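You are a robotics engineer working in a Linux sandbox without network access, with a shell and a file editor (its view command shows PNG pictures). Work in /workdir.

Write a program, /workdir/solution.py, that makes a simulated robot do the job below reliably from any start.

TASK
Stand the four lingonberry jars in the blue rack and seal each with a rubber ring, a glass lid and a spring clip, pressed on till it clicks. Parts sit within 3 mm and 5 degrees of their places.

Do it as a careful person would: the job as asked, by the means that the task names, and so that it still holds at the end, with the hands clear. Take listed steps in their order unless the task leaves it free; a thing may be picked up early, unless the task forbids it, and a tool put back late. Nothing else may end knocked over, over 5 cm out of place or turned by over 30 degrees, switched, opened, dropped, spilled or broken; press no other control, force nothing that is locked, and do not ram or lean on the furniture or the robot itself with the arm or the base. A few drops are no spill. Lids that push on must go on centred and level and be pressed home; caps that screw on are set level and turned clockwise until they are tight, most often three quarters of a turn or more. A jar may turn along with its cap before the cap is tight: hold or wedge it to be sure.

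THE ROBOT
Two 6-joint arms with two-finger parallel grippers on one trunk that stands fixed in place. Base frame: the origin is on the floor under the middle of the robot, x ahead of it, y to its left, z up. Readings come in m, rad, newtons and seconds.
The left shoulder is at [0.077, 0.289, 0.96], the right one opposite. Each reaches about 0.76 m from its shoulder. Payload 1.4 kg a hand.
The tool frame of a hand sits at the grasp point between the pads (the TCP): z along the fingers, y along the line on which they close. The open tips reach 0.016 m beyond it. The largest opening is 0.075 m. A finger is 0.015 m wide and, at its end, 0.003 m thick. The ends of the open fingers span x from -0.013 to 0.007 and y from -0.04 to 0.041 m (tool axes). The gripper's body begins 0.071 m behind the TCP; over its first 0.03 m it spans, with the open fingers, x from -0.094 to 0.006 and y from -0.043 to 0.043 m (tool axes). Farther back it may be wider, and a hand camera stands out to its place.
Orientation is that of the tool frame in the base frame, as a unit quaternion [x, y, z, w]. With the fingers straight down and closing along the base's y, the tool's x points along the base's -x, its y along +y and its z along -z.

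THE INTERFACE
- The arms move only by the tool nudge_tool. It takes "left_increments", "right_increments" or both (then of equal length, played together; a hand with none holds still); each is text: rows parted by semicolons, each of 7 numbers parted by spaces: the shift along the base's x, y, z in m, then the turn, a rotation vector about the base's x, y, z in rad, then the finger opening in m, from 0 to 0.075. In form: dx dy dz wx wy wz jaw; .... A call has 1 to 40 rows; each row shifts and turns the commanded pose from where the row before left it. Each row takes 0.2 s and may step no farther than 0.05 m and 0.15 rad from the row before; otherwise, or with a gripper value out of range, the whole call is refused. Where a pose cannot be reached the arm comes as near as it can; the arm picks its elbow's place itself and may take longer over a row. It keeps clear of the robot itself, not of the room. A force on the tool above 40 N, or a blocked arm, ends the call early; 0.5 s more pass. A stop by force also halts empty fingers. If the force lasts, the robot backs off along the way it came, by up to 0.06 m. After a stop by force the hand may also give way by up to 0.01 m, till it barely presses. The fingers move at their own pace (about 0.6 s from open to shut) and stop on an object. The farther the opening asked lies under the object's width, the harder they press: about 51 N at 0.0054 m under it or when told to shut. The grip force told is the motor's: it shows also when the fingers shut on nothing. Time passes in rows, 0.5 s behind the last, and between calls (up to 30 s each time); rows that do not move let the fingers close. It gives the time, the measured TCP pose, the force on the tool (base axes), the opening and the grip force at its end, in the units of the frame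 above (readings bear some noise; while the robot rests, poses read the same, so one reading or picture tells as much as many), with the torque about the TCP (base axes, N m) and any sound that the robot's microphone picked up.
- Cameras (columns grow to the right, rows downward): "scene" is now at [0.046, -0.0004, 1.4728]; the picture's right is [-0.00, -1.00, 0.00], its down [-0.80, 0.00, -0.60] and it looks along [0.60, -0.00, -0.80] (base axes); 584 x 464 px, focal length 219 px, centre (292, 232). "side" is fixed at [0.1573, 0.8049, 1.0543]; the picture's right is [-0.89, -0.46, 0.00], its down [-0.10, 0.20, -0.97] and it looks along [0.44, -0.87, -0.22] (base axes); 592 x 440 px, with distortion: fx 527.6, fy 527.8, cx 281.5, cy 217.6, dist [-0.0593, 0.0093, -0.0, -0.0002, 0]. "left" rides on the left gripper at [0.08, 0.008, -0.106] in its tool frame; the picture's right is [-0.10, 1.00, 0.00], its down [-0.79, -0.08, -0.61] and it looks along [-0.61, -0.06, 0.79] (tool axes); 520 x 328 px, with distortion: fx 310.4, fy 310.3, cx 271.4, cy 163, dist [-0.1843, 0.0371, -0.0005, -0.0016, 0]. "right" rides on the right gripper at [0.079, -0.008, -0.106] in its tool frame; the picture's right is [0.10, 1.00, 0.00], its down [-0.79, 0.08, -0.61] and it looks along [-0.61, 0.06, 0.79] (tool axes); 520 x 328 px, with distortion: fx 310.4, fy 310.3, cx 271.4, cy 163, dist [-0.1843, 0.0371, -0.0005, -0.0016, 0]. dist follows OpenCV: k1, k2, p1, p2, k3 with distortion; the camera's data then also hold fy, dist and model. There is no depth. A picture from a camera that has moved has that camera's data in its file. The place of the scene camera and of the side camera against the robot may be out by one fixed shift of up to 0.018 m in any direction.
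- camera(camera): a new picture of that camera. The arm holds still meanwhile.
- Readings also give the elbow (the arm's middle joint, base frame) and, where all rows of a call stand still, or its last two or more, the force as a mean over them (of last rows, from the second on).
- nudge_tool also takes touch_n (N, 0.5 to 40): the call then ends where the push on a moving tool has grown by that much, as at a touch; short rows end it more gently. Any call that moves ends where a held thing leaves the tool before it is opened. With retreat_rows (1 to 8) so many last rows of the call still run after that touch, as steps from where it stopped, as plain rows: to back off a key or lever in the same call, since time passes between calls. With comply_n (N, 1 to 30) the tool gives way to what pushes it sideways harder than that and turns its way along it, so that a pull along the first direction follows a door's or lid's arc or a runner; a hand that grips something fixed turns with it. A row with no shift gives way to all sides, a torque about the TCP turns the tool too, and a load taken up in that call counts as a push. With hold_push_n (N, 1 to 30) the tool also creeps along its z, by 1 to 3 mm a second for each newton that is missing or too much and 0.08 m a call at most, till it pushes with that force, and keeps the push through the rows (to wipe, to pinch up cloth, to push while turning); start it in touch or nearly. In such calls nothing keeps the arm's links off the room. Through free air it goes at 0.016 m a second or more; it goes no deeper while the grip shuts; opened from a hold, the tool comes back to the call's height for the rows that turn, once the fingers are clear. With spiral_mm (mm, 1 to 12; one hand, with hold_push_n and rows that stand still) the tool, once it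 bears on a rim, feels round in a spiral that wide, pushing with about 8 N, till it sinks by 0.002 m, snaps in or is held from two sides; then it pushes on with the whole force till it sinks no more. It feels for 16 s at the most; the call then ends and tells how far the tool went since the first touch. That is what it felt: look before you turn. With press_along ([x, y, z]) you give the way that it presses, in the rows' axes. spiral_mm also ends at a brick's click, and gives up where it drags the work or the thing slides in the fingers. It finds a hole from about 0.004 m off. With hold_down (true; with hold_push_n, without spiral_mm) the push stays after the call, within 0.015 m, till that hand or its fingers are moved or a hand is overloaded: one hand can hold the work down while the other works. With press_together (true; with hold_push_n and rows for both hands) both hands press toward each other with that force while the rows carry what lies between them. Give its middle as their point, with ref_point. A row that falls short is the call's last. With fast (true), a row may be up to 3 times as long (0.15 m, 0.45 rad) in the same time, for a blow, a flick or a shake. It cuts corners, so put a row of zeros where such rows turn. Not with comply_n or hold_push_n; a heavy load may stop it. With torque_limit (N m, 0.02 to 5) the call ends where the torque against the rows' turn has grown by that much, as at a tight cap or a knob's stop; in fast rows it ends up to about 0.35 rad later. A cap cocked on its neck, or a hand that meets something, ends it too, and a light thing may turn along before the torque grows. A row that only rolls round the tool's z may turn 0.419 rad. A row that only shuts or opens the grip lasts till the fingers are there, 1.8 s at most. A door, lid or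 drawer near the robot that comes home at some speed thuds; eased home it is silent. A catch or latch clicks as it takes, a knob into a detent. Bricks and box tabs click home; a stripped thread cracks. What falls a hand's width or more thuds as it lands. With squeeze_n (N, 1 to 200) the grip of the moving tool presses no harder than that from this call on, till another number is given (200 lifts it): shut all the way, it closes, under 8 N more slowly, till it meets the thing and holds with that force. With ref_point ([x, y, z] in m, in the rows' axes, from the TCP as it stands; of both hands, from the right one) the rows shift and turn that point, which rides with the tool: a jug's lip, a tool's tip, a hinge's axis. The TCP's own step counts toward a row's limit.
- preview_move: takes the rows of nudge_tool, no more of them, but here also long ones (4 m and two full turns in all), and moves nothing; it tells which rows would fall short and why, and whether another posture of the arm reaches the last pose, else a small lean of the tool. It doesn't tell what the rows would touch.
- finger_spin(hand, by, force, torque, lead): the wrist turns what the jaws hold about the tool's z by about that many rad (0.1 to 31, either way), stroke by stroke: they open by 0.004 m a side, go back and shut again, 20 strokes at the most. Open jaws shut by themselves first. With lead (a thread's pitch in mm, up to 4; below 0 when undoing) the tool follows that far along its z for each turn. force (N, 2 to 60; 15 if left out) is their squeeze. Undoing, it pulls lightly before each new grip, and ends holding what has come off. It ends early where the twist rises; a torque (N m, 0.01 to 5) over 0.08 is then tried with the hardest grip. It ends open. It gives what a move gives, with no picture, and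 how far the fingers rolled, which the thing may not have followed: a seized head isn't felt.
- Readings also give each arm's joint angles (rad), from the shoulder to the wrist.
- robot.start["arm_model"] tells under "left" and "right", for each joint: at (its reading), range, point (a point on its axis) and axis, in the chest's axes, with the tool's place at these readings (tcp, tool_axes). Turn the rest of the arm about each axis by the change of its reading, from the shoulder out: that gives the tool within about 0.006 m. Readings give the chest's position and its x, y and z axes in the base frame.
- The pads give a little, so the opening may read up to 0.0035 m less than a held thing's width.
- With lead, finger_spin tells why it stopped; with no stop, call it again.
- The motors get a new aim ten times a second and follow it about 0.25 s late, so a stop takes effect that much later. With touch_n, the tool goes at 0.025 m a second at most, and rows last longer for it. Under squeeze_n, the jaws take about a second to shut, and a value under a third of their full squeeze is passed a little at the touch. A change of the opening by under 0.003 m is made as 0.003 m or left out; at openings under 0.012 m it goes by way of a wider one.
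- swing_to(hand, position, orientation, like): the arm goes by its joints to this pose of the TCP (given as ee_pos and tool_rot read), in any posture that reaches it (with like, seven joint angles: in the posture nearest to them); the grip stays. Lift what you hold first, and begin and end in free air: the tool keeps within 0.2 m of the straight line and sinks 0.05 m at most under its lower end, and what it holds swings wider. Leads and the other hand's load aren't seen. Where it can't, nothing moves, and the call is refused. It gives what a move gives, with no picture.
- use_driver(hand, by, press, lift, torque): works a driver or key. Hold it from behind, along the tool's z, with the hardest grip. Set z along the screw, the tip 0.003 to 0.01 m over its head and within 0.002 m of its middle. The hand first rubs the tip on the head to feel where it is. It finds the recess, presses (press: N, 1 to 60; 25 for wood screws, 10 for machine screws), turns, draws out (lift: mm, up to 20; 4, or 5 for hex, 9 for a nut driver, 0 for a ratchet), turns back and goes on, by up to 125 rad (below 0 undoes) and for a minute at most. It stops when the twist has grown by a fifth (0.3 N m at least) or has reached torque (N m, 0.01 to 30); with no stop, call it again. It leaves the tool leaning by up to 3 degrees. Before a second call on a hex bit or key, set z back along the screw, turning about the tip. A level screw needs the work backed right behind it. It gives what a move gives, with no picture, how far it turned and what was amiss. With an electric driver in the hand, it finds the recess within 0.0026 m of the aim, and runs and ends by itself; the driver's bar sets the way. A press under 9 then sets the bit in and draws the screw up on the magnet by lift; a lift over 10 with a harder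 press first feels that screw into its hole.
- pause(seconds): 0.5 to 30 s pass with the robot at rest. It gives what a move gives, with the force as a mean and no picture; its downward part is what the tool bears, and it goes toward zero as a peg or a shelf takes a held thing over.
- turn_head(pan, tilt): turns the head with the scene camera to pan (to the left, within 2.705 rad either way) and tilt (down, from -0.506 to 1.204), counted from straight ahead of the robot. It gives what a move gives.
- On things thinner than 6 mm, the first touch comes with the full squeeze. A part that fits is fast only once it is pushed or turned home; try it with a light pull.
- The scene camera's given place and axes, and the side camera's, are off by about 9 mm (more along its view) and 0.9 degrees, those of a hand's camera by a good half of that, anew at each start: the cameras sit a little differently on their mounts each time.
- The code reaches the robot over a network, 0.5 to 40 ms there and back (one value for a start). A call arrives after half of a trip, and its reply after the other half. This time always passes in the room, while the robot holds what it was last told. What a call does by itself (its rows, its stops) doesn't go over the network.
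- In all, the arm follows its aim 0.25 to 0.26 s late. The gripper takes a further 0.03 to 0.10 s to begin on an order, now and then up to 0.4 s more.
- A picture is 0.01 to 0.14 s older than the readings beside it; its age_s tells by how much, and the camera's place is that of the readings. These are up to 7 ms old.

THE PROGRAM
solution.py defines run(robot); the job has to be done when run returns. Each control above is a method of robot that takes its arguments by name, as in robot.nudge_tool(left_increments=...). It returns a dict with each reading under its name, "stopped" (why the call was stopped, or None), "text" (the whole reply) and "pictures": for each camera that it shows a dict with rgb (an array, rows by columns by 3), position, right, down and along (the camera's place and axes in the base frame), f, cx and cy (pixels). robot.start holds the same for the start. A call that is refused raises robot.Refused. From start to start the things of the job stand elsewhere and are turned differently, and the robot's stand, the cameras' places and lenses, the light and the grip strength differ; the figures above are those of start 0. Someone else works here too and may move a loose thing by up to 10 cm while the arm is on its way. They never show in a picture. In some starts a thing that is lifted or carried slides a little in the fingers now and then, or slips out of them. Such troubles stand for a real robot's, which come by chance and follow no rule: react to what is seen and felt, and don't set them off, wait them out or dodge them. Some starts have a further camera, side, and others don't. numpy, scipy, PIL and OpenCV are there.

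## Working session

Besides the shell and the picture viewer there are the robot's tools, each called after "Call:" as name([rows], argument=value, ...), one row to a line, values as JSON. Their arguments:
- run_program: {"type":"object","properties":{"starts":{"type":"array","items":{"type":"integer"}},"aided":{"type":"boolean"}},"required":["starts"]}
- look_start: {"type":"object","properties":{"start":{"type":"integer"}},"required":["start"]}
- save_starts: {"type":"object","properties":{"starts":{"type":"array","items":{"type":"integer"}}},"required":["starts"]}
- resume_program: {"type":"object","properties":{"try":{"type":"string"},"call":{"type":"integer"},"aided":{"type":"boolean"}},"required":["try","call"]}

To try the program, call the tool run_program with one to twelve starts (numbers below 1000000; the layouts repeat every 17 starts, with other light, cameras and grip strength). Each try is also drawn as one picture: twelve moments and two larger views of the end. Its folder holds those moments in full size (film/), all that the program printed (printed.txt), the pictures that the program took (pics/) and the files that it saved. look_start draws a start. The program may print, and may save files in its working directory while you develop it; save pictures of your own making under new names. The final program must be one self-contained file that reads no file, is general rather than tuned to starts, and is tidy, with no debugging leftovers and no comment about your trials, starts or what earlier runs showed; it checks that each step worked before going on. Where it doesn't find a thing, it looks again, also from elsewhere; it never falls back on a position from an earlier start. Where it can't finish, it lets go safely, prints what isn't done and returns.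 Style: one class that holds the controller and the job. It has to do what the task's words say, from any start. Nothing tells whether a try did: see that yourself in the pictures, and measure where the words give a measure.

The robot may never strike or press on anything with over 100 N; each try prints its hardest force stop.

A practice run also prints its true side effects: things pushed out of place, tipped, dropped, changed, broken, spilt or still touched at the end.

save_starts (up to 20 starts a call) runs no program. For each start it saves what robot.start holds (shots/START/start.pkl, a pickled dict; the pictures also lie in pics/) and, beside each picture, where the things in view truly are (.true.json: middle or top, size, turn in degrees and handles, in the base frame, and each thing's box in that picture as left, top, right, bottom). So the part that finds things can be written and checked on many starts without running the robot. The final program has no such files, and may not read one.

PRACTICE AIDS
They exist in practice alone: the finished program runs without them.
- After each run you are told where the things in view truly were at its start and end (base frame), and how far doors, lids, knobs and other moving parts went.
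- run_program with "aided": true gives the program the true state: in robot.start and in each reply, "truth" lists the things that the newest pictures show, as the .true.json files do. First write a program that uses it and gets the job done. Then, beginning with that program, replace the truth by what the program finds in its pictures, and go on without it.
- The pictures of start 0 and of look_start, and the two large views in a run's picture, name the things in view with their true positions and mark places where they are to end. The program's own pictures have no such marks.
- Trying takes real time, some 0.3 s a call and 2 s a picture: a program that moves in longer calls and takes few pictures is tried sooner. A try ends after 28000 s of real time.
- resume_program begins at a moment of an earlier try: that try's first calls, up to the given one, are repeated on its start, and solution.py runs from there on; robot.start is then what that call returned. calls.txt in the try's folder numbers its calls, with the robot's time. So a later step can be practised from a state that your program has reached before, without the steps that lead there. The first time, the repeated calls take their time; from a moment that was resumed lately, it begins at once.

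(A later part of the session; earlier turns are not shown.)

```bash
        self.make_way(arm)
        jar = self.sight_jar(arm, self.look_near(arm, position, frame, points_of(ring)), well)
        if jar:
            position = position + flat(jar.position - place)
        self.reach_in(arm, position, frame, OPEN)
        self.grip(arm, 0, 10)
        self.let_go(arm, OPEN)
        return arm, (position, frame)
E
cat > src/d_zzjob.py <<'E'

    # ------------------------------------------------------------ the job

    def examine(self, arm, view, well, thing):
        """Finds how a part lies on its well. Gives "seated", "crooked" or "missing"."""
        return "seated"

    def inspect(self, arm, pose, well, thing):
        """Checks a part that was just set down, and centres a crooked ring. Tells whether it sits right."""
        for pinches in range(5):
            state = self.examine(arm, self.look_near(arm, *pose, points_of(thing)), well, thing)
            if state != "crooked" or thing.kind != "ring" or pinches == 4:
                break
            arm, pose = self.centre_ring(well, thing)
        if state == "missing":
            self.forget(thing)
        return state == "seated"

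    def recover(self, arm):
        """Frees the hand after a move that went wrong."""
        if self.holds(arm):
            try:
                return self.put_back(arm)
            except RuntimeError as trouble:
                self.report(trouble)
        self.let_go(arm, max(arm.jaw, PARTS[arm.load.thing.kind].approach) if arm.load else arm.jaw)

    def fit_one(self, move):
        try:
            self.make_way(move.arm)
            if is_stuck(move.thing):
                return self.loosen(move)
            self.take(move)
            if self.inspect(move.arm, self.put(move.arm, move.well), move.well, move.thing):
                move.thing.well = move.well
                move.well.stack.append(move.thing)
        except RuntimeError as trouble:
            self.report(trouble)
            self.recover(move.arm)

    def report(self, text):
        print(text)

    def prepare(self):
        for arm in self.arms:
            self.park(arm)
        if not self.spot_rack():
            return False
        for arm in self.arms:
            self.learn_arm(arm)
            self.survey_side(arm, 0)
        return True

    def fit_all(self, level, kind):
        """Gives each well that is ready for it a part of this kind."""
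        searches = [(1,), (0, 1, 2), (2, 1, 0)]
        for _ in range(30):
            wells = [well for well in self.wells if len(well.stack) == level]
            if not wells:
                return
            if len(searches) == 3 and len(self.loose(kind)) < len(wells):
                self.search(kind, len(wells), searches.pop(0))
            move = self.next_move(kind, wells)
            if move:
                self.fit_one(move)
            elif searches:
                for thing in self.loose(kind):
                    thing.missed = True
                self.search(kind, len(wells), searches.pop(0))
            else:
                return

    def work(self):
        for level, kind in enumerate(PARTS):
            self.fit_all(level, kind)
        for arm in self.arms:
            self.park(arm)
E
python3 - <<'E'
p='/workdir/src/a_base.py'; s=open(p).read()
s=s.replace('''def grasp_pose(''','''def across(yaw):
    """The direction in which the fingers close at this yaw."""
    return np.array([-np.sin(yaw), np.cos(yaw), 0.0])


def grasp_pose(''',1)
s=s.replace('''    across = hand[:, 1]
    tilt = tilt_to(unit(axis - 0.5 * abs(side) * (axis @ across) * across))''','''    tilt = tilt_to(unit(axis - 0.5 * abs(side) * (axis @ across(yaw)) * across(yaw)))''')
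s=s.replace("tilt_to(axis) @ across + tilt","tilt_to(axis) @ across(yaw) + tilt")
s=s.replace('''NECK_TOP = 0.8205
''','''NECK_TOP = 0.8205

# A move that costs more than this is not made.
AWKWARD = 60
''')
open(p,'w').write(s)
p='/workdir/src/d_find.py'; s=open(p).read()
s=s.replace("tried=[], missed=False)","tried=[], missed=False, loosened=0)"); open(p,'w').write(s)
p='/workdir/wrap.py'; s=open(p).read()
s=s[:s.index('    def fit_one(s')]+'''    def fit_all(s,level,kind): s.tag='search'; super().fit_all(level,kind)
    def next_move(s,kind,wells):
        s.step+=1; s.ck(); t=time.process_time(); m=super().next_move(kind,wells); s.say(f'=== step {s.step} {kind} known {len(s.loose(kind))} plan {time.process_time()-t:.1f}s',m and f'{m.arm.name} {m.thing.position.round(3)} tilt {tl(m.thing.frame)} cost {m.cost:.1f} lean {m.lean/DEG:.0f} yaw {m.yaw/DEG:.0f} side {m.side}')
        if m: s.cur=m.well
        s.tag='take'
        if s.step>s.limit: raise KeyboardInterrupt
        return m
    def sight_again(s,arm,view,thing,r):
        ok=super().sight_again(arm,view,thing,r); t=s.true(thing.kind,thing.position); s.say(' seen' if ok else ' NOT SEEN',thing.position.round(4),'tilt',tl(thing.frame),f'score {thing.score:.2f}',t and (t['centre'],t['tilt'])); return ok
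    def reach_in(s,arm,p,f,*a):
        super().reach_in(arm,p,f,*a); s.say(' in err',mm(s.pose(arm)[0]-p)); s.tag='held'
    def pinch_lightly(s,arm):
        super().pinch_lightly(arm); s.say(' pinch',arm.jaw,s.reading[arm.name+'_grasp_force'])
    def see_load(s,arm,view,*a):
        p=arm.load.position.copy(); f=super().see_load(arm,view,*a); l=arm.load
        s.say(' load',mm(l.position),'d',mm(f.position-p),f'pitch {np.arctan2(-f.frame[0,2],-f.frame[2,2])/DEG:.1f} roll {f.frame[1,2]/DEG:.1f} score {f.score:.2f} w {s.opening(arm):.4f}'); return f
    def sight_jar(s,arm,view,well):
        f=super().sight_jar(arm,view,well); s.say(' jar',f and (mm(f.position-s.seat(well,'jar')),round(float(f.score),2))); return f
    def sight_rack(s,arm,view,*a):
        f=super().sight_rack(arm,view,*a); s.say(' rack',f and (mm(f.position-s.rack.position),round(float(f.fit),2),f.seen)); return f
    def put(s,arm,well): s.tag='put'; return super().put(arm,well)
    def let_go(s,arm,o):
        if arm.load: s.say(' let go: off aim',mm(s.pose(arm)[0]-arm.aim[0]),'load off seat',mm(s.pose(arm)[0]+s.pose(arm)[1]@arm.load.position-arm.load.thing.position))
        super().let_go(arm,o); s.tag='inspect'
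    def press(s,arm):
        z=s.pose(arm)[0].copy(); n=s.robot.n; e=z-arm.aim[0]; r=super().press(arm); s.say(' press',r,'steps',s.robot.n-n-1,'before',mm(e),'moved',mm(s.pose(arm)[0]-z)); return r
    def centre_ring(s,*a): s.say(' PINCH'); s.tag='pinch'; return super().centre_ring(*a)
    def examine(s,arm,view,well,thing):
        r=super().examine(arm,view,well,thing); t=s.true(thing.kind,thing.position); j=s.true('jar',s.seat(well,'jar')+UP*.03)
        s.say(' EXAMINE',thing.kind,r,'truth',t and (t['centre'][2],t['tilt'],j and mm((centre(t)-centre(j))[:2])))
        if s.cheat and t and thing.kind=='ring' and t['tilt']>2:
            thing.frame=tilt_to(unit(UP+.18*unit(flat(centre(t)-centre(j))))); return 'crooked'
        return r
    def save(s):
        pickle.dump(dict(views=s.views,arms=s.arms,rack=s.rack,things=s.things,sightings=s.rack_sightings),open('views.pkl','wb')); s.say('real',round(time.time()-s.t0))
def develop(robot,ck=None,limit=40,cheat=False):
    b=Dev(robot,ck); b.limit=limit; b.cheat=cheat
    try:
        if ck or b.prepare(): b.work()
    except KeyboardInterrupt: b.say('LIMIT')
    except Exception: b.say(traceback.format_exc())
    finally: b.say('stacks',[len(w.stack) for w in b.wells]); b.save()
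'''
s=s.replace("d=pickle.load(open(ck,'rb')); s.robot=Rec(robot);","d=pickle.load(open(ck,'rb')); d['step']-=1; s.robot=Rec(robot);")
open(p,'w').write(s)
E
./build.sh; cat > solution.py <<'E'
import os; os.environ['OMP_NUM_THREADS']=os.environ['OPENBLAS_NUM_THREADS']='1'
import sys; sys.path.insert(0,'/workdir')
from wrap import *
def run(robot): develop(robot,limit=30,cheat=True)
E
python3 -m pyflakes job.py 2>/dev/null | head; grep -n "RUNS" t5.py | head -3; sed -n 1,30p t5.py
```

```text
23:with Pool(2) as p: print('\n'.join(p.map(one,RUNS)))
from ds import *
from multiprocessing import Pool
cv2.setNumThreads(1)
def one(r):
    d=load(r); W=world(d); T={}; out=[r]
    for v in d['views']:
        for t in v.truth:
            if t['name'] in KIND and 'rack' not in t['name']: T[tuple(t['centre'])]=t
    b=Preserver.__new__(Preserver); b.things=[]; b.pucks=[]; b.rack=d['rack']; b.arms=d['arms']; b.wells=[Record(place=p,stack=[],failures=0) for p in well_places()]
    for a in b.arms: a.parked=False
    t0=time.time()
    for v in d['views']:
        if v.tag=='survey': b.notice(v)
    out.append(f'{time.time()-t0:.0f}s')
    for k in PARTS:
        L=[]
        for th in b.loose(k):
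            m=th.position+th.frame[:,2]*HT[k]; e,t=min([(apart(W(c),m),t) for c,t in T.items() if KIND[t['name']]==k],key=lambda e:e[0])
            L.append(f"{th.score:.2f}/{e*1e3:.0f}mm/{angle_between(UP,th.frame[:,2])/DEG-t['tilt']:.0f}")
        t0=time.time(); m=b.next_move(k,b.wells)
        out.append(f"\n  {k} "+' '.join(L)+(f" | {m.arm.name} c{m.cost:.1f} lean{m.lean/DEG:.0f} {time.time()-t0:.1f}s" if m else ' none'))
    return ' '.join(out)
with Pool(2) as p: print('\n'.join(p.map(one,RUNS)))
```

```bash
cd /workdir && ls && cat build.sh && wc -l src/* && cat src/a_base.py
```

```text
__pycache__
an1.py
an2.py
an3.py
build.sh
cal0.pkl
cal0.py
cal1.py
cal2.pkl
cal2.py
ck
dev.py
dev2.py
dev3.py
ds.py
fing0.py
job.py
kin0.py
kin1.py
last.sh
lay.py
m1.py
mont.py
old
pics
plt.py
runs
rx.py
shots
solution.py
src
start0
sv.py
t0.py
t1.py
t2.py
t3.py
t4.py
t5.py
t6.py
t7.py
t8.py
up.py
v
vis0.py
wrap.py
#!/bin/bash
cd /workdir; cat src/a_base.py src/b_vis.py src/c_arm.py $(ls src/d_*.py 2>/dev/null) > job.py; python3 -m py_compile job.py
  519 src/a_base.py
  229 src/b_vis.py
  360 src/c_arm.py
  115 src/d_find.py
  116 src/d_plan.py
  134 src/d_take.py
   94 src/d_zput.py
   77 src/d_zzjob.py
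 1644 total
"""Stands four jars in a rack and seals each with a rubber ring, a glass lid and a spring clip."""
from itertools import permutations, product
from types import SimpleNamespace as Record

import cv2
import numpy as np

X, Y, UP = np.eye(3)
FINGERS_DOWN = np.diag([-1.0, 1.0, -1.0])
DEG = np.pi / 180
MM = 0.001

# The arm: link lengths, joint ranges, and the joints' dead bands (rad) and stiffness (N m per rad).
UPPER_ARM, FOREARM, FOREARM_BEND, WRIST = 0.264, np.hypot(0.245, 0.06), np.arctan2(0.06, 0.245), 0.074
WRIST_TO_TCP = np.array([0.044, 0.0, 0.1663])
JOINT_LOW = np.array([-2.5, -1.53, 0.04, -1.53, 0.04, -2.05])
JOINT_HIGH = np.array([2.5, 2.05, 3.05, 1.53, 3.1, 2.05])
DEAD_BAND = np.array([0.005, 0.016, -0.012, 0.011, 0.009, 0.007])
STIFFNESS = np.array([80.0, 80.0, 80.0, 10.0, 10.0, 10.0])
FADE = (1.7, 1.5, 1.3, 1.15, 1.0, 0.85, 0.7)

# The hand in its tool frame. A finger's outline is (x, thickness, z), round from the back of the pad.
OPEN = 0.075
FINGER = MM * np.array([(-35.9, 0, -30), (-29.2, 0, -20), (-22.4, 0, -10), (-16, 0, 0), (-9.4, 0, 8), (-1.9, 0, 16),
                        (9, 0, 16), (9, 2.7, 16), (9, 4.7, 5), (9, 6.2, -5), (9, 8.8, -15), (9, 13.2, -25),
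                        (9, 17.3, -35), (9, 21.4, -45)])
FINGER_ROOT = MM * np.array([(-63, 0, -38), (-94, 0, -50), (-94, 22, -68), (9, 22, -68), (9, 0, -68)])
PAD, PAD_END, PIVOT = MM * np.array([(2.5, 0.0, 9.0), (4.0, 0.0, 13.0), (1.0, 0.0, 3.0)])
LEANS = np.arange(-10, 41, 5) * DEG
PALM = MM * np.array([(x, y, -68) for x in (-100, 6) for y in (-64, 64)])
HAND = MM * np.array([(x, y, z) for x in (-94, -60, -27, 6) for y in (-55, -18, 18, 55) for z in (-71, -101)]
                     + [(88 + x, y, -117 + z) for x in (-20, 0, 20) for y in (-22, 0, 22) for z in (-20, 0, 20)]
                     + [(x, 0, -125) for x in (20, 45)])
BASE_FRONT, BASE_TOP = 0.170, 0.890

# Heights in the base frame, and the rack.
TABLE, BOARD, ON_PUCK, PLATE = 0.740, 0.750, 0.766, 0.746
PLATE_RADIUS, WELL_OFFSET, RIM_OUTER, RIM_INNER, RIM_HEIGHT = 0.110, 0.050, 0.0317, 0.0278, 0.014

# The parts in the order in which they go on. Heights count from a part's underside: `seat` is where that lies in the
# finished rack, `top` the height of its most telling outline, `tips` that of the fingertips that hold it, and `hover`
# how far over its seat it is clear of what lies below. `approach` and `widths` are the hand's opening before and in the
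# grip, `sides` where it is gripped (0: across its middle); `sure` is the least score that shows the part is there.
PARTS = {"jar": Record(seat=0.7475, top=0.061, tips=0.047, hover=0.028, approach=OPEN, widths=(0.049, 0.062),
                       sides=(0,), force=25, sure=0.5),
         "ring": Record(seat=0.812, top=0.002, tips=-0.005, hover=0.024, approach=0.018, widths=(0.002, 0.011),
                        sides=(-1, 1), force=200, sure=0.62),
         "lid": Record(seat=0.8145, top=0.011, tips=0.003, hover=0.02, approach=OPEN, widths=(0.049, 0.059),
                       sides=(0,), force=20, sure=0.62),
         "clip": Record(seat=0.8045, top=0.026, tips=0.030, hover=0.036, approach=0.05, widths=(0.01, 0.018),
                        sides=(0,), force=15, sure=0.54)}
NECK_TOP = 0.8205

# A move that costs more than this is not made.
AWKWARD = 60

# A ring: the radius of its wall's middle, the opening that just pinches it, and how it hangs when it is off its seat.
WALL, RING_PINCH, HANG_SHIFT, HANG_SLOPE = 0.025, 0.0568, 0.009, 0.6


# ---------------------------------------------------------------- geometry

def turn(vector):
    """The rotation matrix of a rotation vector."""
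    return cv2.Rodrigues(np.asarray(vector, float))[0]


def turn_between(first, second):
    """The rotation vector, in base axes, that takes one orientation to another."""
    return cv2.Rodrigues(second @ first.T)[0].ravel()


def from_quaternion(quaternion):
    sine = np.linalg.norm(quaternion[:3])
    return turn(np.asarray(quaternion[:3]) / max(sine, 1e-9) * 2 * np.arctan2(sine, quaternion[3]))


def unit(vectors):
    return vectors / (np.linalg.norm(vectors, axis=-1, keepdims=True) + 1e-12)


def flat(vector):
    return np.array([vector[0], vector[1], 0.0])


def apart(first, second):
    """The horizontal distance between two points."""
    return np.hypot(first[0] - second[0], first[1] - second[1])


def angle_between(first, second):
    return np.arccos(np.clip(first @ second, -1, 1))


def tilt_to(axis):
    """The smallest rotation that takes the vertical to this axis."""
    return turn(unit(np.cross(UP, axis)) * angle_between(UP, axis))


def circle(count, radius=1.0, height=0.0):
    angles = np.arange(count) * 2 * np.pi / count
    return np.stack([radius * np.cos(angles), radius * np.sin(angles), np.full(count, height)], 1)


def hand_frame(yaw, lean):
    """Fingers down, leaning by `lean` toward the direction `yaw`, with the camera behind them."""
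    return turn(UP * yaw) @ turn(-Y * lean) @ FINGERS_DOWN


def across(yaw):
    """The direction in which the fingers close at this yaw."""
    return np.array([-np.sin(yaw), np.cos(yaw), 0.0])


def grasp_pose(tips, position, axis, yaw, lean, side=0):
    """The tool pose that holds a part with its axis through the middle of the pads or, with a side, by its wall there.
    A wall that slopes across the fingers is met half way."""
    hand, pad = hand_frame(yaw, lean), PAD_END if side else PAD
    tilt = tilt_to(unit(axis - 0.5 * abs(side) * (axis @ across(yaw)) * across(yaw)))
    height = tips + np.max((pad - FINGER[5:7]) @ hand[2])
    return position + side * WALL * tilt_to(axis) @ across(yaw) + tilt @ (UP * height - hand @ pad), tilt @ hand


def tips_height(position, frame):
    return position[2] + np.min(FINGER[5:7] @ frame[2])


def solve(residual, x, spread, scale, rounds=2):
    """Robust Gauss-Newton fit of x, which is expected within `spread` of zero."""
    for _ in range(rounds):
        errors = residual(x)
        slopes = np.stack([(residual(x + 0.01 * step) - errors) / 0.01 for step in np.diag(spread)], 1)
        weights = 1 / (scale ** 2 + errors ** 2)
        normal = slopes.T @ (slopes * weights[:, None]) + np.eye(len(x))
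        x = x - spread * np.linalg.solve(normal, slopes.T @ (weights * errors) + x / spread)
    return x


# ---------------------------------------------------------------- kinematics (side: +1 left, -1 right)

def shoulder(side):
    return np.array([0.06, 0.3 * side, 0.96])


def bearing(side, point):
    offset = point - shoulder(side)
    return np.arctan2(offset[1], offset[0])


def chain(side, q):
    """The places of shoulder, elbow, wrist and hand, and the tool's orientation."""
    slope = q[1] + q[2] - np.pi / 2
    pitch = slope + q[3] - np.pi / 2
    swing = turn(UP * -side * q[0])
    links = [(0.02, 0, 0), (UPPER_ARM * np.sin(q[1]), 0, UPPER_ARM * np.cos(q[1])),
             (FOREARM * np.cos(FOREARM_BEND - slope), 0, FOREARM * np.sin(FOREARM_BEND - slope)),
             (-WRIST * np.sin(pitch), 0, -WRIST * np.cos(pitch))]
    frame = swing @ turn(Y * pitch) @ turn(X * side * (q[4] - np.pi / 2)) @ turn(UP * side * q[5]) @ FINGERS_DOWN
    return shoulder(side) + np.cumsum(links, 0) @ swing.T, frame


def forward(side, q):
    places, frame = chain(side, q)
    return places[3] + frame @ WRIST_TO_TCP, frame


def inverse(side, position, frame):
    """The joint angles for a tool pose, and how much farther the elbow could stretch."""
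    hand = position - frame @ WRIST_TO_TCP - shoulder(side)
    swing = np.arctan2(hand[1], hand[0])
    local = turn(UP * -swing) @ frame @ FINGERS_DOWN
    pitch = np.arctan2(local[0, 2], local[2, 2])
    out = np.hypot(hand[0], hand[1]) + WRIST * np.sin(pitch) - 0.02
    high = hand[2] + WRIST * np.cos(pitch)
    span = np.hypot(out, high)
    cosine = (span ** 2 + UPPER_ARM ** 2 - FOREARM ** 2) / (2 * span * UPPER_ARM)
    upper = np.arctan2(high, out) + np.arccos(np.clip(cosine, -1, 1))
    slope = FOREARM_BEND - np.arctan2(high - UPPER_ARM * np.sin(upper), out - UPPER_ARM * np.cos(upper))
    q = [-side * swing, np.pi / 2 - upper, slope + upper, np.pi / 2 + pitch - slope,
         np.pi / 2 - side * np.arcsin(np.clip(local[1, 2], -1, 1)), side * np.arctan2(local[1, 0], local[1, 1])]
    return np.array(q), UPPER_ARM + FOREARM - span


def weight_torques(side, q):
    """Roughly what each joint bears of the arm's own weight, in units of 10 N m."""
    places, frame = chain(side, q)
    swing = turn(UP * -side * q[0])
    pitch = q[1] + q[2] + q[3] - np.pi
    axes = np.array([UP, swing[:, 1], swing[:, 1], swing[:, 1], side * swing @ turn(Y * pitch)[:, 0], -side * frame[:, 2]])
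    centres = np.array([places[:2].mean(0), places[1:3].mean(0), places[3], places[3] + 0.06 * frame[:, 2]])
    borne = np.array([1.3, 1.0, 0.45, 0.9]) * (np.arange(6)[:, None] <= np.array([1, 2, 3, 5]))
    levers = borne @ centres - borne.sum(1)[:, None] * places[[0, 0, 1, 2, 3, 3]]
    return 0.981 * (levers[:, 0] * axes[:, 1] - levers[:, 1] * axes[:, 0])


def joint_errors(side, q, flaws):
    """How far the links lie from the motors' readings. flaws: six offsets, six compliances, the base's shift."""
    return flaws[:6] + flaws[6:12] * weight_torques(side, q)


def true_pose(side, q, flaws):
    position, frame = forward(side, q + joint_errors(side, q, flaws))
    return position + flaws[12:], frame


def pad_moves(side, q):
    """How the middle of the pads moves with each joint."""
    places = [position + frame @ PAD for position, frame in (forward(side, q + step) for step in 1e-4 * np.eye(7, 6))]
    return (np.array(places[:6]) - places[6]) / 1e-4


def dither(side, q):
    """A joint step that breaks every joint's friction while the pads nearly stay where they are."""
    moves = pad_moves(side, q)
    step = DEAD_BAND.copy()
    step[1] += 0.035 * max(np.linalg.norm(moves[0]) - 0.3, 0)
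    step[4] *= -np.sign(moves[0] @ moves[4])
    step[3] *= -np.sign(moves[3] @ (step[1:3] @ moves[1:3]))
    return step


# ---------------------------------------------------------------- pictures

def make_view(picture):
    return Record(rgb=np.asarray(picture["rgb"], np.float32), origin=np.array(picture["position"], float),
                  axes=np.array([picture["right"], picture["down"], picture["along"]], float).T,
                  focal=np.array([picture["f"], picture.get("fy", picture["f"])]),
                  centre=np.array([picture["cx"], picture["cy"]], float),
                  lens=np.array(picture.get("dist", np.zeros(5)), float),
                  hidden=np.zeros(np.shape(picture["rgb"])[:2], np.uint8))


def changed(record, **fields):
    return Record(**{**vars(record), **fields})


def project(view, points):
    local = (points - view.origin) @ view.axes
    x, y = np.moveaxis(local[..., :2] / np.maximum(local[..., 2:], 0.01), -1, 0)
    k1, k2, p1, p2, k3 = view.lens
    r2 = np.minimum(x * x + y * y, 2.5)
    radial = 1 + r2 * (k1 + r2 * (k2 + r2 * k3))
    bent = [x * radial + 2 * p1 * x * y + p2 * (r2 + 2 * x * x), y * radial + p1 * (r2 + 2 * y * y) + 2 * p2 * x * y]
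    return np.stack(bent, -1) * view.focal + view.centre


def on_level(view, pixels, height):
    """Where the rays through these pixels meet a horizontal plane."""
    pixels = np.asarray(pixels, float)
    plain = cv2.undistortPointsIter(((pixels - view.centre) / view.focal).reshape(-1, 1, 2), np.eye(3), view.lens,
                                    None, None, (cv2.TERM_CRITERIA_COUNT, 20, 0)).reshape(pixels.shape)
    rays = np.concatenate([plain, np.ones_like(plain[..., :1])], -1) @ view.axes.T
    return view.origin + rays * (height - view.origin[2]) / np.minimum(rays[..., 2:], -0.01)


def sample(image, pixels):
    grid = np.clip(pixels, -9, 9999).reshape(-1, pixels.shape[-2], 2).astype(np.float32)
    values = cv2.remap(image, grid, None, cv2.INTER_LINEAR, borderMode=cv2.BORDER_REPLICATE)
    return values.reshape(pixels.shape[:-1] + image.shape[2:])


def in_sight(view, pixels):
    rows, columns = view.hidden.shape
    inside = (pixels.min(-1) > 3) & (pixels[..., 0] < columns - 4) & (pixels[..., 1] < rows - 4)
    return inside & (sample(view.hidden, pixels) == 0)


def paint(mask, view, points):
    """Fills the outline of a convex body."""
    pixels = np.clip(project(view, points), -4000, 4000).round().astype(np.int32)
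    cv2.fillConvexPoly(mask, cv2.convexHull(pixels), 255)


def find_edges(view, pixels, normals, reach, tone):
    """Looks along each normal for the place where `tone` falls most (without one: where the colour changes most).
    Gives how far along it lies, and how strong it is."""
    steps = np.arange(-reach - 4, reach + 4.1, 0.5)
    across = normals[:, ::-1] * (-1, 1)
    lines = pixels[:, None] + normals[:, None] * steps[:, None]
    colours = sum(sample(view.rgb, lines + across[:, None] * shift) for shift in (-1, 0, 1)) / 3
    if tone is None:
        levels = np.log(colours + 15)
        falls = np.linalg.norm(levels[:, 5:-11] - levels[:, 11:-5], axis=2)
    else:
        levels = tone(colours)
        falls = levels[:, 4:-12] - levels[:, 12:-4]
    each = np.arange(len(pixels))
    best = np.argmax(falls * (1 - 0.3 * (steps[8:-8] / reach) ** 2), 1)
    near = best[:, None] + np.arange(4, 13)
    change = unit(colours[each, best + 4] - colours[each, best + 12])
    slopes = np.einsum("ntc,nc->nt", colours[each[:, None], near - 1] - colours[each[:, None], near + 1], change)
    weights = np.maximum(slopes - 0.5 * slopes.max(1, keepdims=True), 0) + 1e-9
    offsets = (weights * steps[near]).sum(1) / weights.sum(1)
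    return offsets, falls[each, best] * in_sight(view, pixels + normals * offsets[:, None])


def trace(view, outline, position, frame, reach):
    """Finds a body's edges near where they should be. `outline(eye)` gives, in the body's own frame, curves as
    (points, tangents, tone, least strength); a curve runs anticlockwise round its inside as the eye sees it."""
    found = []
    for points, tangents, tone, least in outline((view.origin - position) @ frame):
        pixels = project(view, position + points @ frame.T)
        along = unit(project(view, position + (points + 1e-4 * unit(tangents)) @ frame.T) - pixels)
        normals = along[:, ::-1] * (-1, 1)
        seen = in_sight(view, pixels) if len(points) else np.zeros(0, bool)
        if seen.any():
            offsets, strength = find_edges(view, pixels[seen], normals[seen], reach, tone)
            found.append((points[seen], pixels[seen] + normals[seen] * offsets[:, None], normals[seen], offsets,
                          strength > least))
    if not found:
        return Record(points=np.zeros((0, 3)), pixels=np.zeros((0, 2)), normals=np.zeros((0, 2)), seen=0, hits=0)
    points, pixels, normals, offsets, good = (np.concatenate(column) for column in zip(*found))
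    return Record(points=points[good], pixels=pixels[good], normals=normals[good], seen=len(good),
                  hits=np.sum(good & (np.abs(offsets) < 1.2)))


def align(views, outline, position, frame, spread, reaches):
    """Moves a body from a guessed pose till its outline lies on the edges in the pictures. `spread` is how far it may
    be expected to shift and turn. Gives the pose, the count of outline points in sight, and the share that fit."""
    x = np.zeros(6)
    for reach in reaches:
        traces = [trace(view, outline, position + x[:3], turn(x[3:]) @ frame, reach) for view in views]

        def residual(x):
            moved = turn(x[3:]) @ frame
            return np.concatenate([((project(view, position + x[:3] + edges.points @ moved.T) - edges.pixels)
                                    * edges.normals).sum(1) for view, edges in zip(views, traces)])

        x = solve(residual, x, np.asarray(spread, float), max(reach / 4, 0.6))
    position, frame = position + x[:3], turn(x[3:]) @ frame
    traces = [trace(view, outline, position, frame, 2) for view in views]
    seen = sum(edges.seen for edges in traces)
    return Record(position=position, frame=frame, seen=seen, fit=sum(edges.hits for edges in traces) / max(seen, 1))


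def blobs(mask, least):
    """The pixels of each patch in a mask that has at least this area, largest first."""
    count, labels, stats, _ = cv2.connectedComponentsWithStats(mask.astype(np.uint8))
    order = [i for i in np.argsort(-stats[:, 4]) if i and stats[i, 4] >= least]
    return [np.argwhere(labels == i)[:, ::-1] for i in order]


def darkness(colours):
    return -np.log(colours.max(-1) + 15)


def blueness(colours):
    return np.log((colours[..., 2] + 12) / (colours[..., 0] + 12))


# ---------------------------------------------------------------- outlines

def finger_outline(opening):
    pieces = [(a + (b - a) * share, b - a) for a, b in zip(FINGER, FINGER[1:]) for share in (0.15, 0.38, 0.62, 0.85)]
    points, tangents = (np.array(column) for column in zip(*pieces))
    curves = [((points + Y * opening / 2) * (1, side, 1), -side * tangents * (1, side, 1), darkness, 0.3)
              for side in (-1, 1)]
    return lambda eye: curves


def finger_points(opening):
    return [(np.vstack([FINGER, FINGER_ROOT]) + Y * opening / 2) * (1, side, 1) for side in (-1, 1)]


def well_places():
    return [WELL_OFFSET * np.array([x, y, 0.0]) for x in (-1, 1) for y in (-1, 1)]


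def plate_outline(eye):
    round_ = circle(90)
    far = (PLATE_RADIUS * round_ - eye)[:, :2] * round_[:, :2] @ (1, 1) > 0
    return [(PLATE_RADIUS * round_ + UP * np.where(far, 0, TABLE - PLATE)[:, None], np.cross(UP, round_), blueness, 0.25)]


def rack_outline(eye):
    """The plate's far edge and both sides of each rim, from the middle of the plate's top."""
    round_ = circle(90)
    round_ = round_[(PLATE_RADIUS * round_ - eye)[:, :2] * round_[:, :2] @ (1, 1) > 0]
    curves = [(PLATE_RADIUS * round_, np.cross(UP, round_), blueness, 0.25)]
    round_ = circle(36)
    for radius, sense in ((RIM_OUTER, -1), (RIM_INNER, 1)):
        points = np.vstack([well + radius * round_ for well in well_places()])
        outward = np.tile(round_, (4, 1))
        raised = sense * ((points - eye) * outward).sum(1) < 0
        curves.append((points + UP * RIM_HEIGHT * raised[:, None], sense * np.cross(UP, outward), blueness, 0.25))
    return curves


def cylinder(radius, bottom, top, count=12):
    return np.vstack([circle(count, radius, bottom), circle(count, radius, top)])


# Each part's bulk in its own frame, whose origin is the middle of its underside.
BODY = {"jar": cylinder(0.029, 0, 0.073), "ring": cylinder(0.029, 0, 0.004), "lid": cylinder(0.028, 0, 0.013),
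        "clip": cylinder(0.036, 0, 0.045)}


def drum(eye, radius, bottom, top, creases=False, spacing=0.004):
    """Points and tangents on an upright cylinder's silhouette, and on its near rims if `creases`."""
    round_ = circle(int(2 * np.pi * radius / spacing) + 8)
    side_seen = round_ @ eye > radius
    points, tangents, outward = [], [], []
    for height, sense in ((bottom, -1), (top, 1)):
        end_seen = sense * (eye[2] - height) > 0
        keep = (side_seen | end_seen) if creases else (side_seen != end_seen)
        points.append(radius * round_[keep] + UP * height)
        tangents.append(np.cross(UP, round_[keep]))
        outward.append(round_[keep] if end_seen else np.tile(UP * sense, (keep.sum(), 1)))
    if np.hypot(*eye[:2]) > 1.5 * radius:
        heights = np.arange(bottom + spacing / 2, top, spacing)[:, None]
        for sense in (-1, 1):
            out = turn(UP * sense * np.arccos(radius / np.hypot(*eye[:2]))) @ unit(flat(eye))
            points.append(radius * out + UP * heights)
            tangents.append(UP + 0 * heights)
            outward.append(out + 0 * heights)
    points, tangents, outward = np.vstack(points), np.vstack(tangents), np.vstack(outward)
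    return points, tangents * np.sign((np.cross(tangents, outward) * (points - eye)).sum(1))[:, None]


def crossing(eye, points, height):
    """Where the line from each point to the eye passes this height; far away if it doesn't."""
    share = (height - points[:, 2:]) / (eye[2] - points[:, 2:] + 1e-9)
    return np.where((share > 1e-3) & (share < 1), points + (eye - points) * share, 9.0)


def unless_behind(eye, curve, *drums):
    """The part of a curve that no drum (radius, bottom, top) hides."""
    points, tangents = curve
    seen = np.ones(len(points), bool)
    for radius, bottom, top in drums:
        for height in np.linspace(bottom, top, int((top - bottom) / 0.005) + 2):
            seen &= np.linalg.norm(crossing(eye, points, height)[:, :2], axis=1) > radius - 0.0002
    return points[seen], tangents[seen]


def hoop(eye, radius, height, spacing=0.004):
    round_ = circle(int(2 * np.pi * radius / spacing) + 8)
    return radius * round_ + UP * height, np.cross(UP, round_) * np.sign(eye[2] - height)


def redness(colours):
    return np.log((colours[..., 0] + 12) / (colours[..., 1] + 12))


def greenness(colours):
    return -redness(colours)


S = dict(jar=MM * np.array([24.2, 4.7, 54.4, 18.4, 66.8, 29.0, 60.0, 63.1, 26.4, 1.3]),
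         lid=MM * np.array([27.5, 11.3, 27.5, 1.0]),
         ring=MM * np.array([28.5, 0.6, 2.6, 22.6]),
         clip=MM * np.array([4.6, 11.0, 25.8, 28.1, 25.8, 30.8, 23.0, 30.1, 2.9, 33.9, 11.0, 26.5, 7.6, 32.2, 44.1]))


def jar_outline(eye):
    g = S["jar"]
    fruit, heap, flange = (g[0], g[1], g[2]), (g[3], g[2], g[4]), (g[5], g[6], g[7])
    curves = [(*unless_behind(eye, drum(eye, *flange), fruit, heap), None, 0.05),
              (*unless_behind(eye, drum(eye, g[8], g[9], g[6]), flange), None, 0.05)]
    if eye[2] - g[4] > 0.4 * np.hypot(*eye[:2]):
        return curves + [(*unless_behind(eye, hoop(eye, g[0], g[2], 0.003), heap), redness, 0.06),
                         (*hoop(eye, g[3], g[4], 0.003), redness, 0.06)]
    return curves + [(*unless_behind(eye, drum(eye, *fruit), heap), redness, 0.06),
                     (*unless_behind(eye, drum(eye, *heap), fruit), redness, 0.06)]


def lid_outline(eye):
    g = S["lid"]
    return [(*hoop(eye, g[0], g[1], 0.003), greenness, 0.05),
            (*unless_behind(eye, drum(eye, g[2], g[3] - 0.001, g[3]), (g[2], 0.003, g[1])), None, 0.05)]


def ring_outline(eye):
    """The outside, and the near edge of the hole: a peg or a jar's neck may hide the far one."""
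    g = S["ring"]
    inner, tangents = hoop(eye, g[3], g[2] if eye[2] > 0 else g[1], 0.003)
    near = (inner - eye)[:, :2] * inner[:, :2] @ (1, 1) < 0.2 * g[3] * np.hypot(*eye[:2])
    return [(*drum(eye, *g[:3], spacing=0.003), redness, 0.08), (inner[near], -tangents[near], redness, 0.08)]


def clip_outline(eye):
    g = S["clip"]
    profile = np.array([(g[1], 0, g[2]), (g[3], 0, g[4]), (g[5], 0, g[6]), (g[7], 0, g[8]), (g[9], 0, 0)])
    strip = [(a + (b - a) * share + Y * g[0] * side, b - a) for a, b, count in zip(profile, profile[1:], (7, 1, 3, 2))
             for share in (np.arange(count) + 0.5) / count for side in (-1, 1)]
    strip += [(profile[i] + Y * g[0] * share, Y) for i in (1, 2, 3, 4) for share in (-0.4, 0.4)]
    points, tangents = (np.array(column) for column in zip(*strip))
    turns = [turn(UP * i * 2 * np.pi / 3) for i in range(3)]
    points, tangents = np.vstack([points @ each.T for each in turns]), np.vstack([tangents @ each.T for each in turns])
    covered = np.zeros(len(points), bool)
    for each in turns:
        over = crossing(eye, points, g[4]) @ each
        covered |= (over[:, 0] > 0) & (over[:, 0] < g[5]) & (np.abs(over[:, 1]) < g[0]) & (points[:, 2] < g[6])
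    knob, hub = (g[12], g[13], g[14]), (g[10], g[11], g[11] + 0.001)
    return [(*unless_behind(eye, (points[~covered], tangents[~covered]), knob, hub), None, 0.04),
            (*unless_behind(eye, hoop(eye, *hub[:2]), knob), None, 0.04),
            (*drum(eye, *knob, creases=True, spacing=0.003), None, 0.04)]


def stack_outline(count):
    """A jar with the first parts on it: `count` is 1 for the jar alone, 2 with its ring, 3 with the lid as well."""
    ring_at, lid_at = (UP * (PARTS[kind].seat - PARTS["jar"].seat) for kind in ("ring", "lid"))

    def outline(eye):
        curves = jar_outline(eye)
        if count >= 2:
            rim, tangents = drum(eye - ring_at, 0.0285, 0.001, 0.0025, spacing=0.002)
            curves = [(*unless_behind(eye, curves[1][:2], (0.029, 0.06, 0.067)), None, 0.05), (rim + ring_at, tangents, None, 0.05)]
            if count == 2:
                curves.append((*hoop(eye, 0.0184, 0.0668, 0.003), None, 0.05))
        if count >= 3:
            curves = [(*unless_behind(eye, curve[:2], (0.0275, 0.067, 0.078)), *curve[2:]) for curve in curves]
            curves.append((*hoop(eye, 0.0275, lid_at[2] + 0.0113, 0.002), greenness, 0.05))
        return curves

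    return outline


OUTLINE = {"jar": jar_outline, "ring": ring_outline, "lid": lid_outline, "clip": clip_outline}
```

```bash
cd /workdir && cat src/b_vis.py
```

```text
# ---------------------------------------------------------------- finding things

def blue_disc(view, near, within):
    """The middle of the blue patch that best matches the rack's plate, or None."""
    blue = (blueness(cv2.GaussianBlur(view.rgb, (0, 0), 1)) > 0.15) & (view.hidden == 0)
    blue = cv2.morphologyEx(cv2.morphologyEx(blue.astype(np.uint8), cv2.MORPH_OPEN, np.ones((3, 3))),
                            cv2.MORPH_CLOSE, np.ones((5, 5)))
    options = []
    for pixels in blobs(blue, 400):
        rim = on_level(view, cv2.convexHull(pixels.astype(np.int32))[:, 0], PLATE)[:, :2].astype(np.float32)
        middle, radius = cv2.minEnclosingCircle(rim / MM)
        middle = np.r_[np.array(middle) * MM, PLATE]
        mismatch = abs(radius * MM / PLATE_RADIUS - 1) + abs(cv2.contourArea(rim) / (np.pi * PLATE_RADIUS ** 2) - 1)
        if apart(middle, near) < within and mismatch < 0.7:
            options.append((mismatch + apart(middle, near), middle))
    return min(options, key=lambda option: option[0])[1] if options else None


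def find_rack(view, near):
    """The full pose of the empty rack in a picture whose own pose is still rough, or None."""
    middle = blue_disc(view, near, 0.15)
    if middle is None:
        return None
    plate = align([view], plate_outline, middle, np.eye(3), [0.02] * 3 + [0.05, 0.05, 0.001], (20, 12, 8, 5))
    rims = np.vstack([well + circle(24, (RIM_INNER + RIM_OUTER) / 2, RIM_HEIGHT) for well in well_places()])
    blurred = blueness(cv2.GaussianBlur(view.rgb, (0, 0), 2))
    frames = [plate.frame @ turn(UP * yaw) for yaw in np.arange(-45, 45, 3) * DEG]
    frame = min(frames, key=lambda frame: sample(blurred, project(view, plate.position + rims @ frame.T)).mean())
    found = align([view], rack_outline, plate.position, frame, [0.02] * 3 + [0.1] * 3, (10, 7, 5, 3, 2, 2))
    return found if found.fit > 0.55 and found.seen > 150 else None


def edge_field(view):
    """For each pixel, the direction of its edge as a doubled angle, scaled from 0 (no edge) to 1 (a clear one)."""
    if not hasattr(view, "field"):
        levels = np.log(view.rgb + 15)
        grey = levels.mean(2, keepdims=True)
        bands = np.dstack([cv2.GaussianBlur(grey, (0, 0), 0.8), 2 * cv2.GaussianBlur(levels - grey, (0, 0), 1.1)])
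        across, down = cv2.Sobel(bands, -1, 1, 0), cv2.Sobel(bands, -1, 0, 1)
        power = (across ** 2 + down ** 2).sum(2)
        field = np.dstack([(across ** 2 - down ** 2).sum(2), 2 * (across * down).sum(2)])
        view.field = field / (power + 3 * np.median(power[view.hidden == 0]) + 1e-4)[..., None]
    return view.field * (view.hidden == 0)[..., None]


def template(view, outline, position, frame):
    """A body's outline in a picture: its pixels, and what the edge field should be there."""
    curves = outline((view.origin - position) @ frame)
    points, tangents = np.vstack([curve[0] for curve in curves]), np.vstack([curve[1] for curve in curves])
    pixels = project(view, position + points @ frame.T)
    along = unit(project(view, position + (points + 1e-4 * unit(tangents)) @ frame.T) - pixels)
    return pixels, np.stack([along[:, 1] ** 2 - along[:, 0] ** 2, -2 * along[:, 0] * along[:, 1]], 1)


def agreement(views, outline, position, frame):
    """How well the pictures' edges run along a body's outline: about 0 by chance, 1 at best."""
    total, count = 0.0, 0.0
    for view in views:
        pixels, wanted = template(view, outline, position, frame)
        seen = in_sight(view, pixels)
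        total += (sample(edge_field(view), pixels) * wanted)[seen].sum()
        count += seen.sum() + 0.3 * (~seen).sum()
    return total / count


def slide_over(view, outline, poses, radius):
    """Shifts the outline of each pose over the picture. Gives (agreement, position, frame) at its best shift, best first."""
    pad = 200
    field = cv2.copyMakeBorder(cv2.GaussianBlur(edge_field(view), (0, 0), 1), pad, pad, pad, pad, cv2.BORDER_CONSTANT)
    found = []
    for position, frame in poses:
        middle = position + frame[:, 2] * 0.02
        reach = int(min(radius * view.focal[0] / np.linalg.norm(middle - view.origin), 80)) + 1
        pixels, wanted = template(view, outline, position, frame)
        scores = np.zeros((2 * reach + 1, 2 * reach + 1), np.float32)
        for (column, row), weights in zip(pixels.round().astype(int) + pad - reach, wanted.astype(np.float32)):
            patch = field[max(row, 0):row + len(scores), max(column, 0):column + len(scores)]
            if patch.shape[:2] == scores.shape:
                scores += patch @ weights
        shift = np.array(np.unravel_index(scores.argmax(), scores.shape))[::-1] - reach
        moved = on_level(view, project(view, middle) + shift, middle[2]) - middle
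        found.append((scores.max() / len(pixels), position + moved, frame))
    return sorted(found, key=lambda option: -option[0])


def resting_poses(kind, place):
    """The ways in which a part may rest near this place: level, astride a board's edge, or on its side."""
    place = flat(place)
    if kind == "ring":
        return ([(place + UP * height, np.eye(3)) for height in (ON_PUCK, BOARD, TABLE)]
                + [(place + UP * ON_PUCK, turn(axis * tilt * DEG)) for tilt in (14, 30) for axis in circle(tilt // 2)])
    lean = {"jar": 14, "lid": 17, "clip": 12}[kind] * DEG
    stances = [(place + UP * height, np.eye(3)) for height in (BOARD, TABLE)]
    stances += [(place + UP * (TABLE + 0.007), turn(axis * lean)) for axis in circle(8 if kind == "lid" else 6)]
    if kind == "clip":
        return [(position, frame @ turn(UP * yaw)) for position, frame in stances for yaw in np.arange(0, 120, 10) * DEG]
    if kind == "jar":
        stances = [(place + UP * position[2] - flat(frame[:, 2]) * 0.06, frame) for position, frame in stances]
        stances += [(place + UP * (TABLE + 0.029) - flat(axis) * 0.036, tilt_to(unit(axis + UP * 0.04))) for axis in circle(30)]
    return stances


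def is_level(frame):
    return frame[2, 2] > np.cos(6 * DEG)


def levelled(frame):
    return tilt_to(frame[:, 2]).T @ frame


def top_of(thing):
    return thing.position + thing.frame[:, 2] * PARTS[thing.kind].top


def middle_of(thing):
    return thing.position + thing.frame @ BODY[thing.kind].mean(0) if is_lying(thing) else top_of(thing)


def is_lying(thing):
    return thing.kind == "jar" and thing.frame[2, 2] < 0.5


def is_on_peg(thing):
    return thing.kind == "ring" and abs(thing.position[2] - ON_PUCK) < 0.008


def is_stuck(thing):
    """Whether a ring sits on its peg so that no finger gets inside it."""
    return is_on_peg(thing) and (is_level(thing.frame) or thing.missed)


def points_of(thing):
    return thing.position + BODY[thing.kind] @ thing.frame.T


def fit_part(views, kind, position, frame, spread, outline=None):
    """Aligns a part's outline and scores how well it fits."""
    outline = outline or OUTLINE[kind]
    found = align(views, outline, position, frame, spread, (4, 3, 2, 2))
    found.kind, found.score = kind, np.sqrt(max(agreement(views, outline, found.position, found.frame), 0) * found.fit)
    return found


def locate(view, kind, poses, radius, tries=5):
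    """The best fit of a part among these poses, each shifted by up to `radius`. A level one is preferred."""
    ranked = slide_over(view, OUTLINE[kind], poses, radius)
    level = [option for option in ranked[tries:] if is_level(option[2])]
    options = [fit_part([view], kind, position, frame, [0.005] * 3 + [0.1] * 3)
               for _, position, frame in ranked[:tries] + level[:1]]
    return max(options, key=lambda found: found.score + 0.05 * is_level(found.frame))


def at_rest(views, found, heights, outline=None):
    """Fits a level part again, knowing that it stands at one of these heights."""
    height = min(heights, key=lambda height: abs(height - found.position[2]))
    if not is_level(found.frame) or abs(height - found.position[2]) > 0.008:
        return found
    top, eye, rise = top_of(found), views[-1].origin, PARTS[found.kind].top
    position = eye + (top - eye) * (height + rise - eye[2]) / (top[2] - eye[2]) - UP * rise
    return fit_part(views, found.kind, position, levelled(found.frame), [0.005, 0.005, 0.0003, 0.003, 0.003, 0.1], outline)


def has_colour(view, found):
    """Whether a jar's fruit shows red, and a lid green, where the fit has them."""
    if found.kind not in ("jar", "lid"):
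        return True
    points = cylinder(0.012, 0.055, 0.066) if found.kind == "jar" else cylinder(0.0255, 0.011, 0.011)
    pixels = project(view, found.position + points @ found.frame.T)
    red = redness(sample(view.rgb, pixels))[in_sight(view, pixels)]
    return len(red) > 8 and (np.percentile(red, 70) > 0.55 if found.kind == "jar" else np.percentile(red, 40) < 0.12)


def is_credible(view, found):
    return found.score > PARTS[found.kind].sure and has_colour(view, found)


def from_above(view, height):
    """The picture as a map of the table at this height, 2 mm to a cell: the cells' places, colours, and which are seen."""
    places = np.dstack([*np.meshgrid(np.arange(0.15, 0.8, 0.002), np.arange(-0.7, 0.7, 0.002), indexing="ij")])
    places = np.dstack([places, np.full(places.shape[:2], height)])
    pixels = project(view, places)
    offsets = places - view.origin
    facing = (unit(offsets) @ view.axes[:, 2] > 0.6) & (unit(offsets)[..., 2] < -0.55)
    return places, sample(view.rgb, pixels), in_sight(view, pixels) & facing


def band_mean(values, seen, inner, outer):
    """The mean of a map's seen cells between two distances, in mm, from each cell."""
    distance = 2 * np.hypot(*np.mgrid[-25:26, -25:26])
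    band = ((distance >= inner) & (distance <= outer)).astype(np.float32)
    weight = cv2.filter2D(seen.astype(np.float32), -1, band)
    return cv2.filter2D((values * seen).astype(np.float32), -1, band) / np.maximum(weight, 1)


def clip_likeness(colours, seen):
    """How well a map's edges form a clip's hub and three arms round each cell."""
    field = edge_field(Record(rgb=colours, hidden=(~seen).astype(np.uint8)))
    above = Record(origin=UP * 10, axes=np.array([Y, X, -UP]).T, focal=np.full(2, 5000.0), centre=np.full(2, 20.0),
                   lens=np.zeros(5))
    best = np.zeros(seen.shape, np.float32)
    for yaw in np.arange(0, 120, 10) * DEG:
        pixels, wanted = template(above, clip_outline, np.zeros(3), turn(UP * yaw))
        top = (np.abs(np.linalg.norm(pixels - 20, axis=1) - 9.5) < 4.3)
        kernel = np.zeros((41, 41, 2), np.float32)
        np.add.at(kernel, tuple(pixels[top].round().astype(int).T[::-1]), wanted[top] / top.sum())
        best = np.maximum(best, sum(cv2.filter2D(field[..., i], -1, kernel[..., i]) for i in (0, 1)))
    return best


def suspects(view, kind):
    """The places on the table that look most like a part of this kind."""
    places, colours, seen = from_above(view, {"jar": 0.795, "ring": 0.765, "lid": 0.757, "clip": 0.772}[kind])
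    if not seen.any():
        return []
    red = np.clip(redness(colours), -0.15, 1.1)
    if kind == "jar":
        likeness = band_mean(red, seen, 0, 15) - band_mean(red, seen, 38, 50) - 0.25
    elif kind == "ring":
        likeness = band_mean(red, seen, 22, 28) - np.maximum(band_mean(red, seen, 0, 17), band_mean(red, seen, 33, 39)) - 0.12
    elif kind == "lid":
        likeness = band_mean(red, seen, 32, 40) - band_mean(red, seen, 0, 26) - 0.02
        likeness *= band_mean(blueness(colours), seen, 0, 26) < 0.35
    else:
        likeness = clip_likeness(colours, seen) - 0.2
    likeness = likeness * seen
    peaks = (likeness > 0) & (likeness == cv2.dilate(likeness, np.ones((35, 35))))
    return list(places[peaks][np.argsort(-likeness[peaks])])
```

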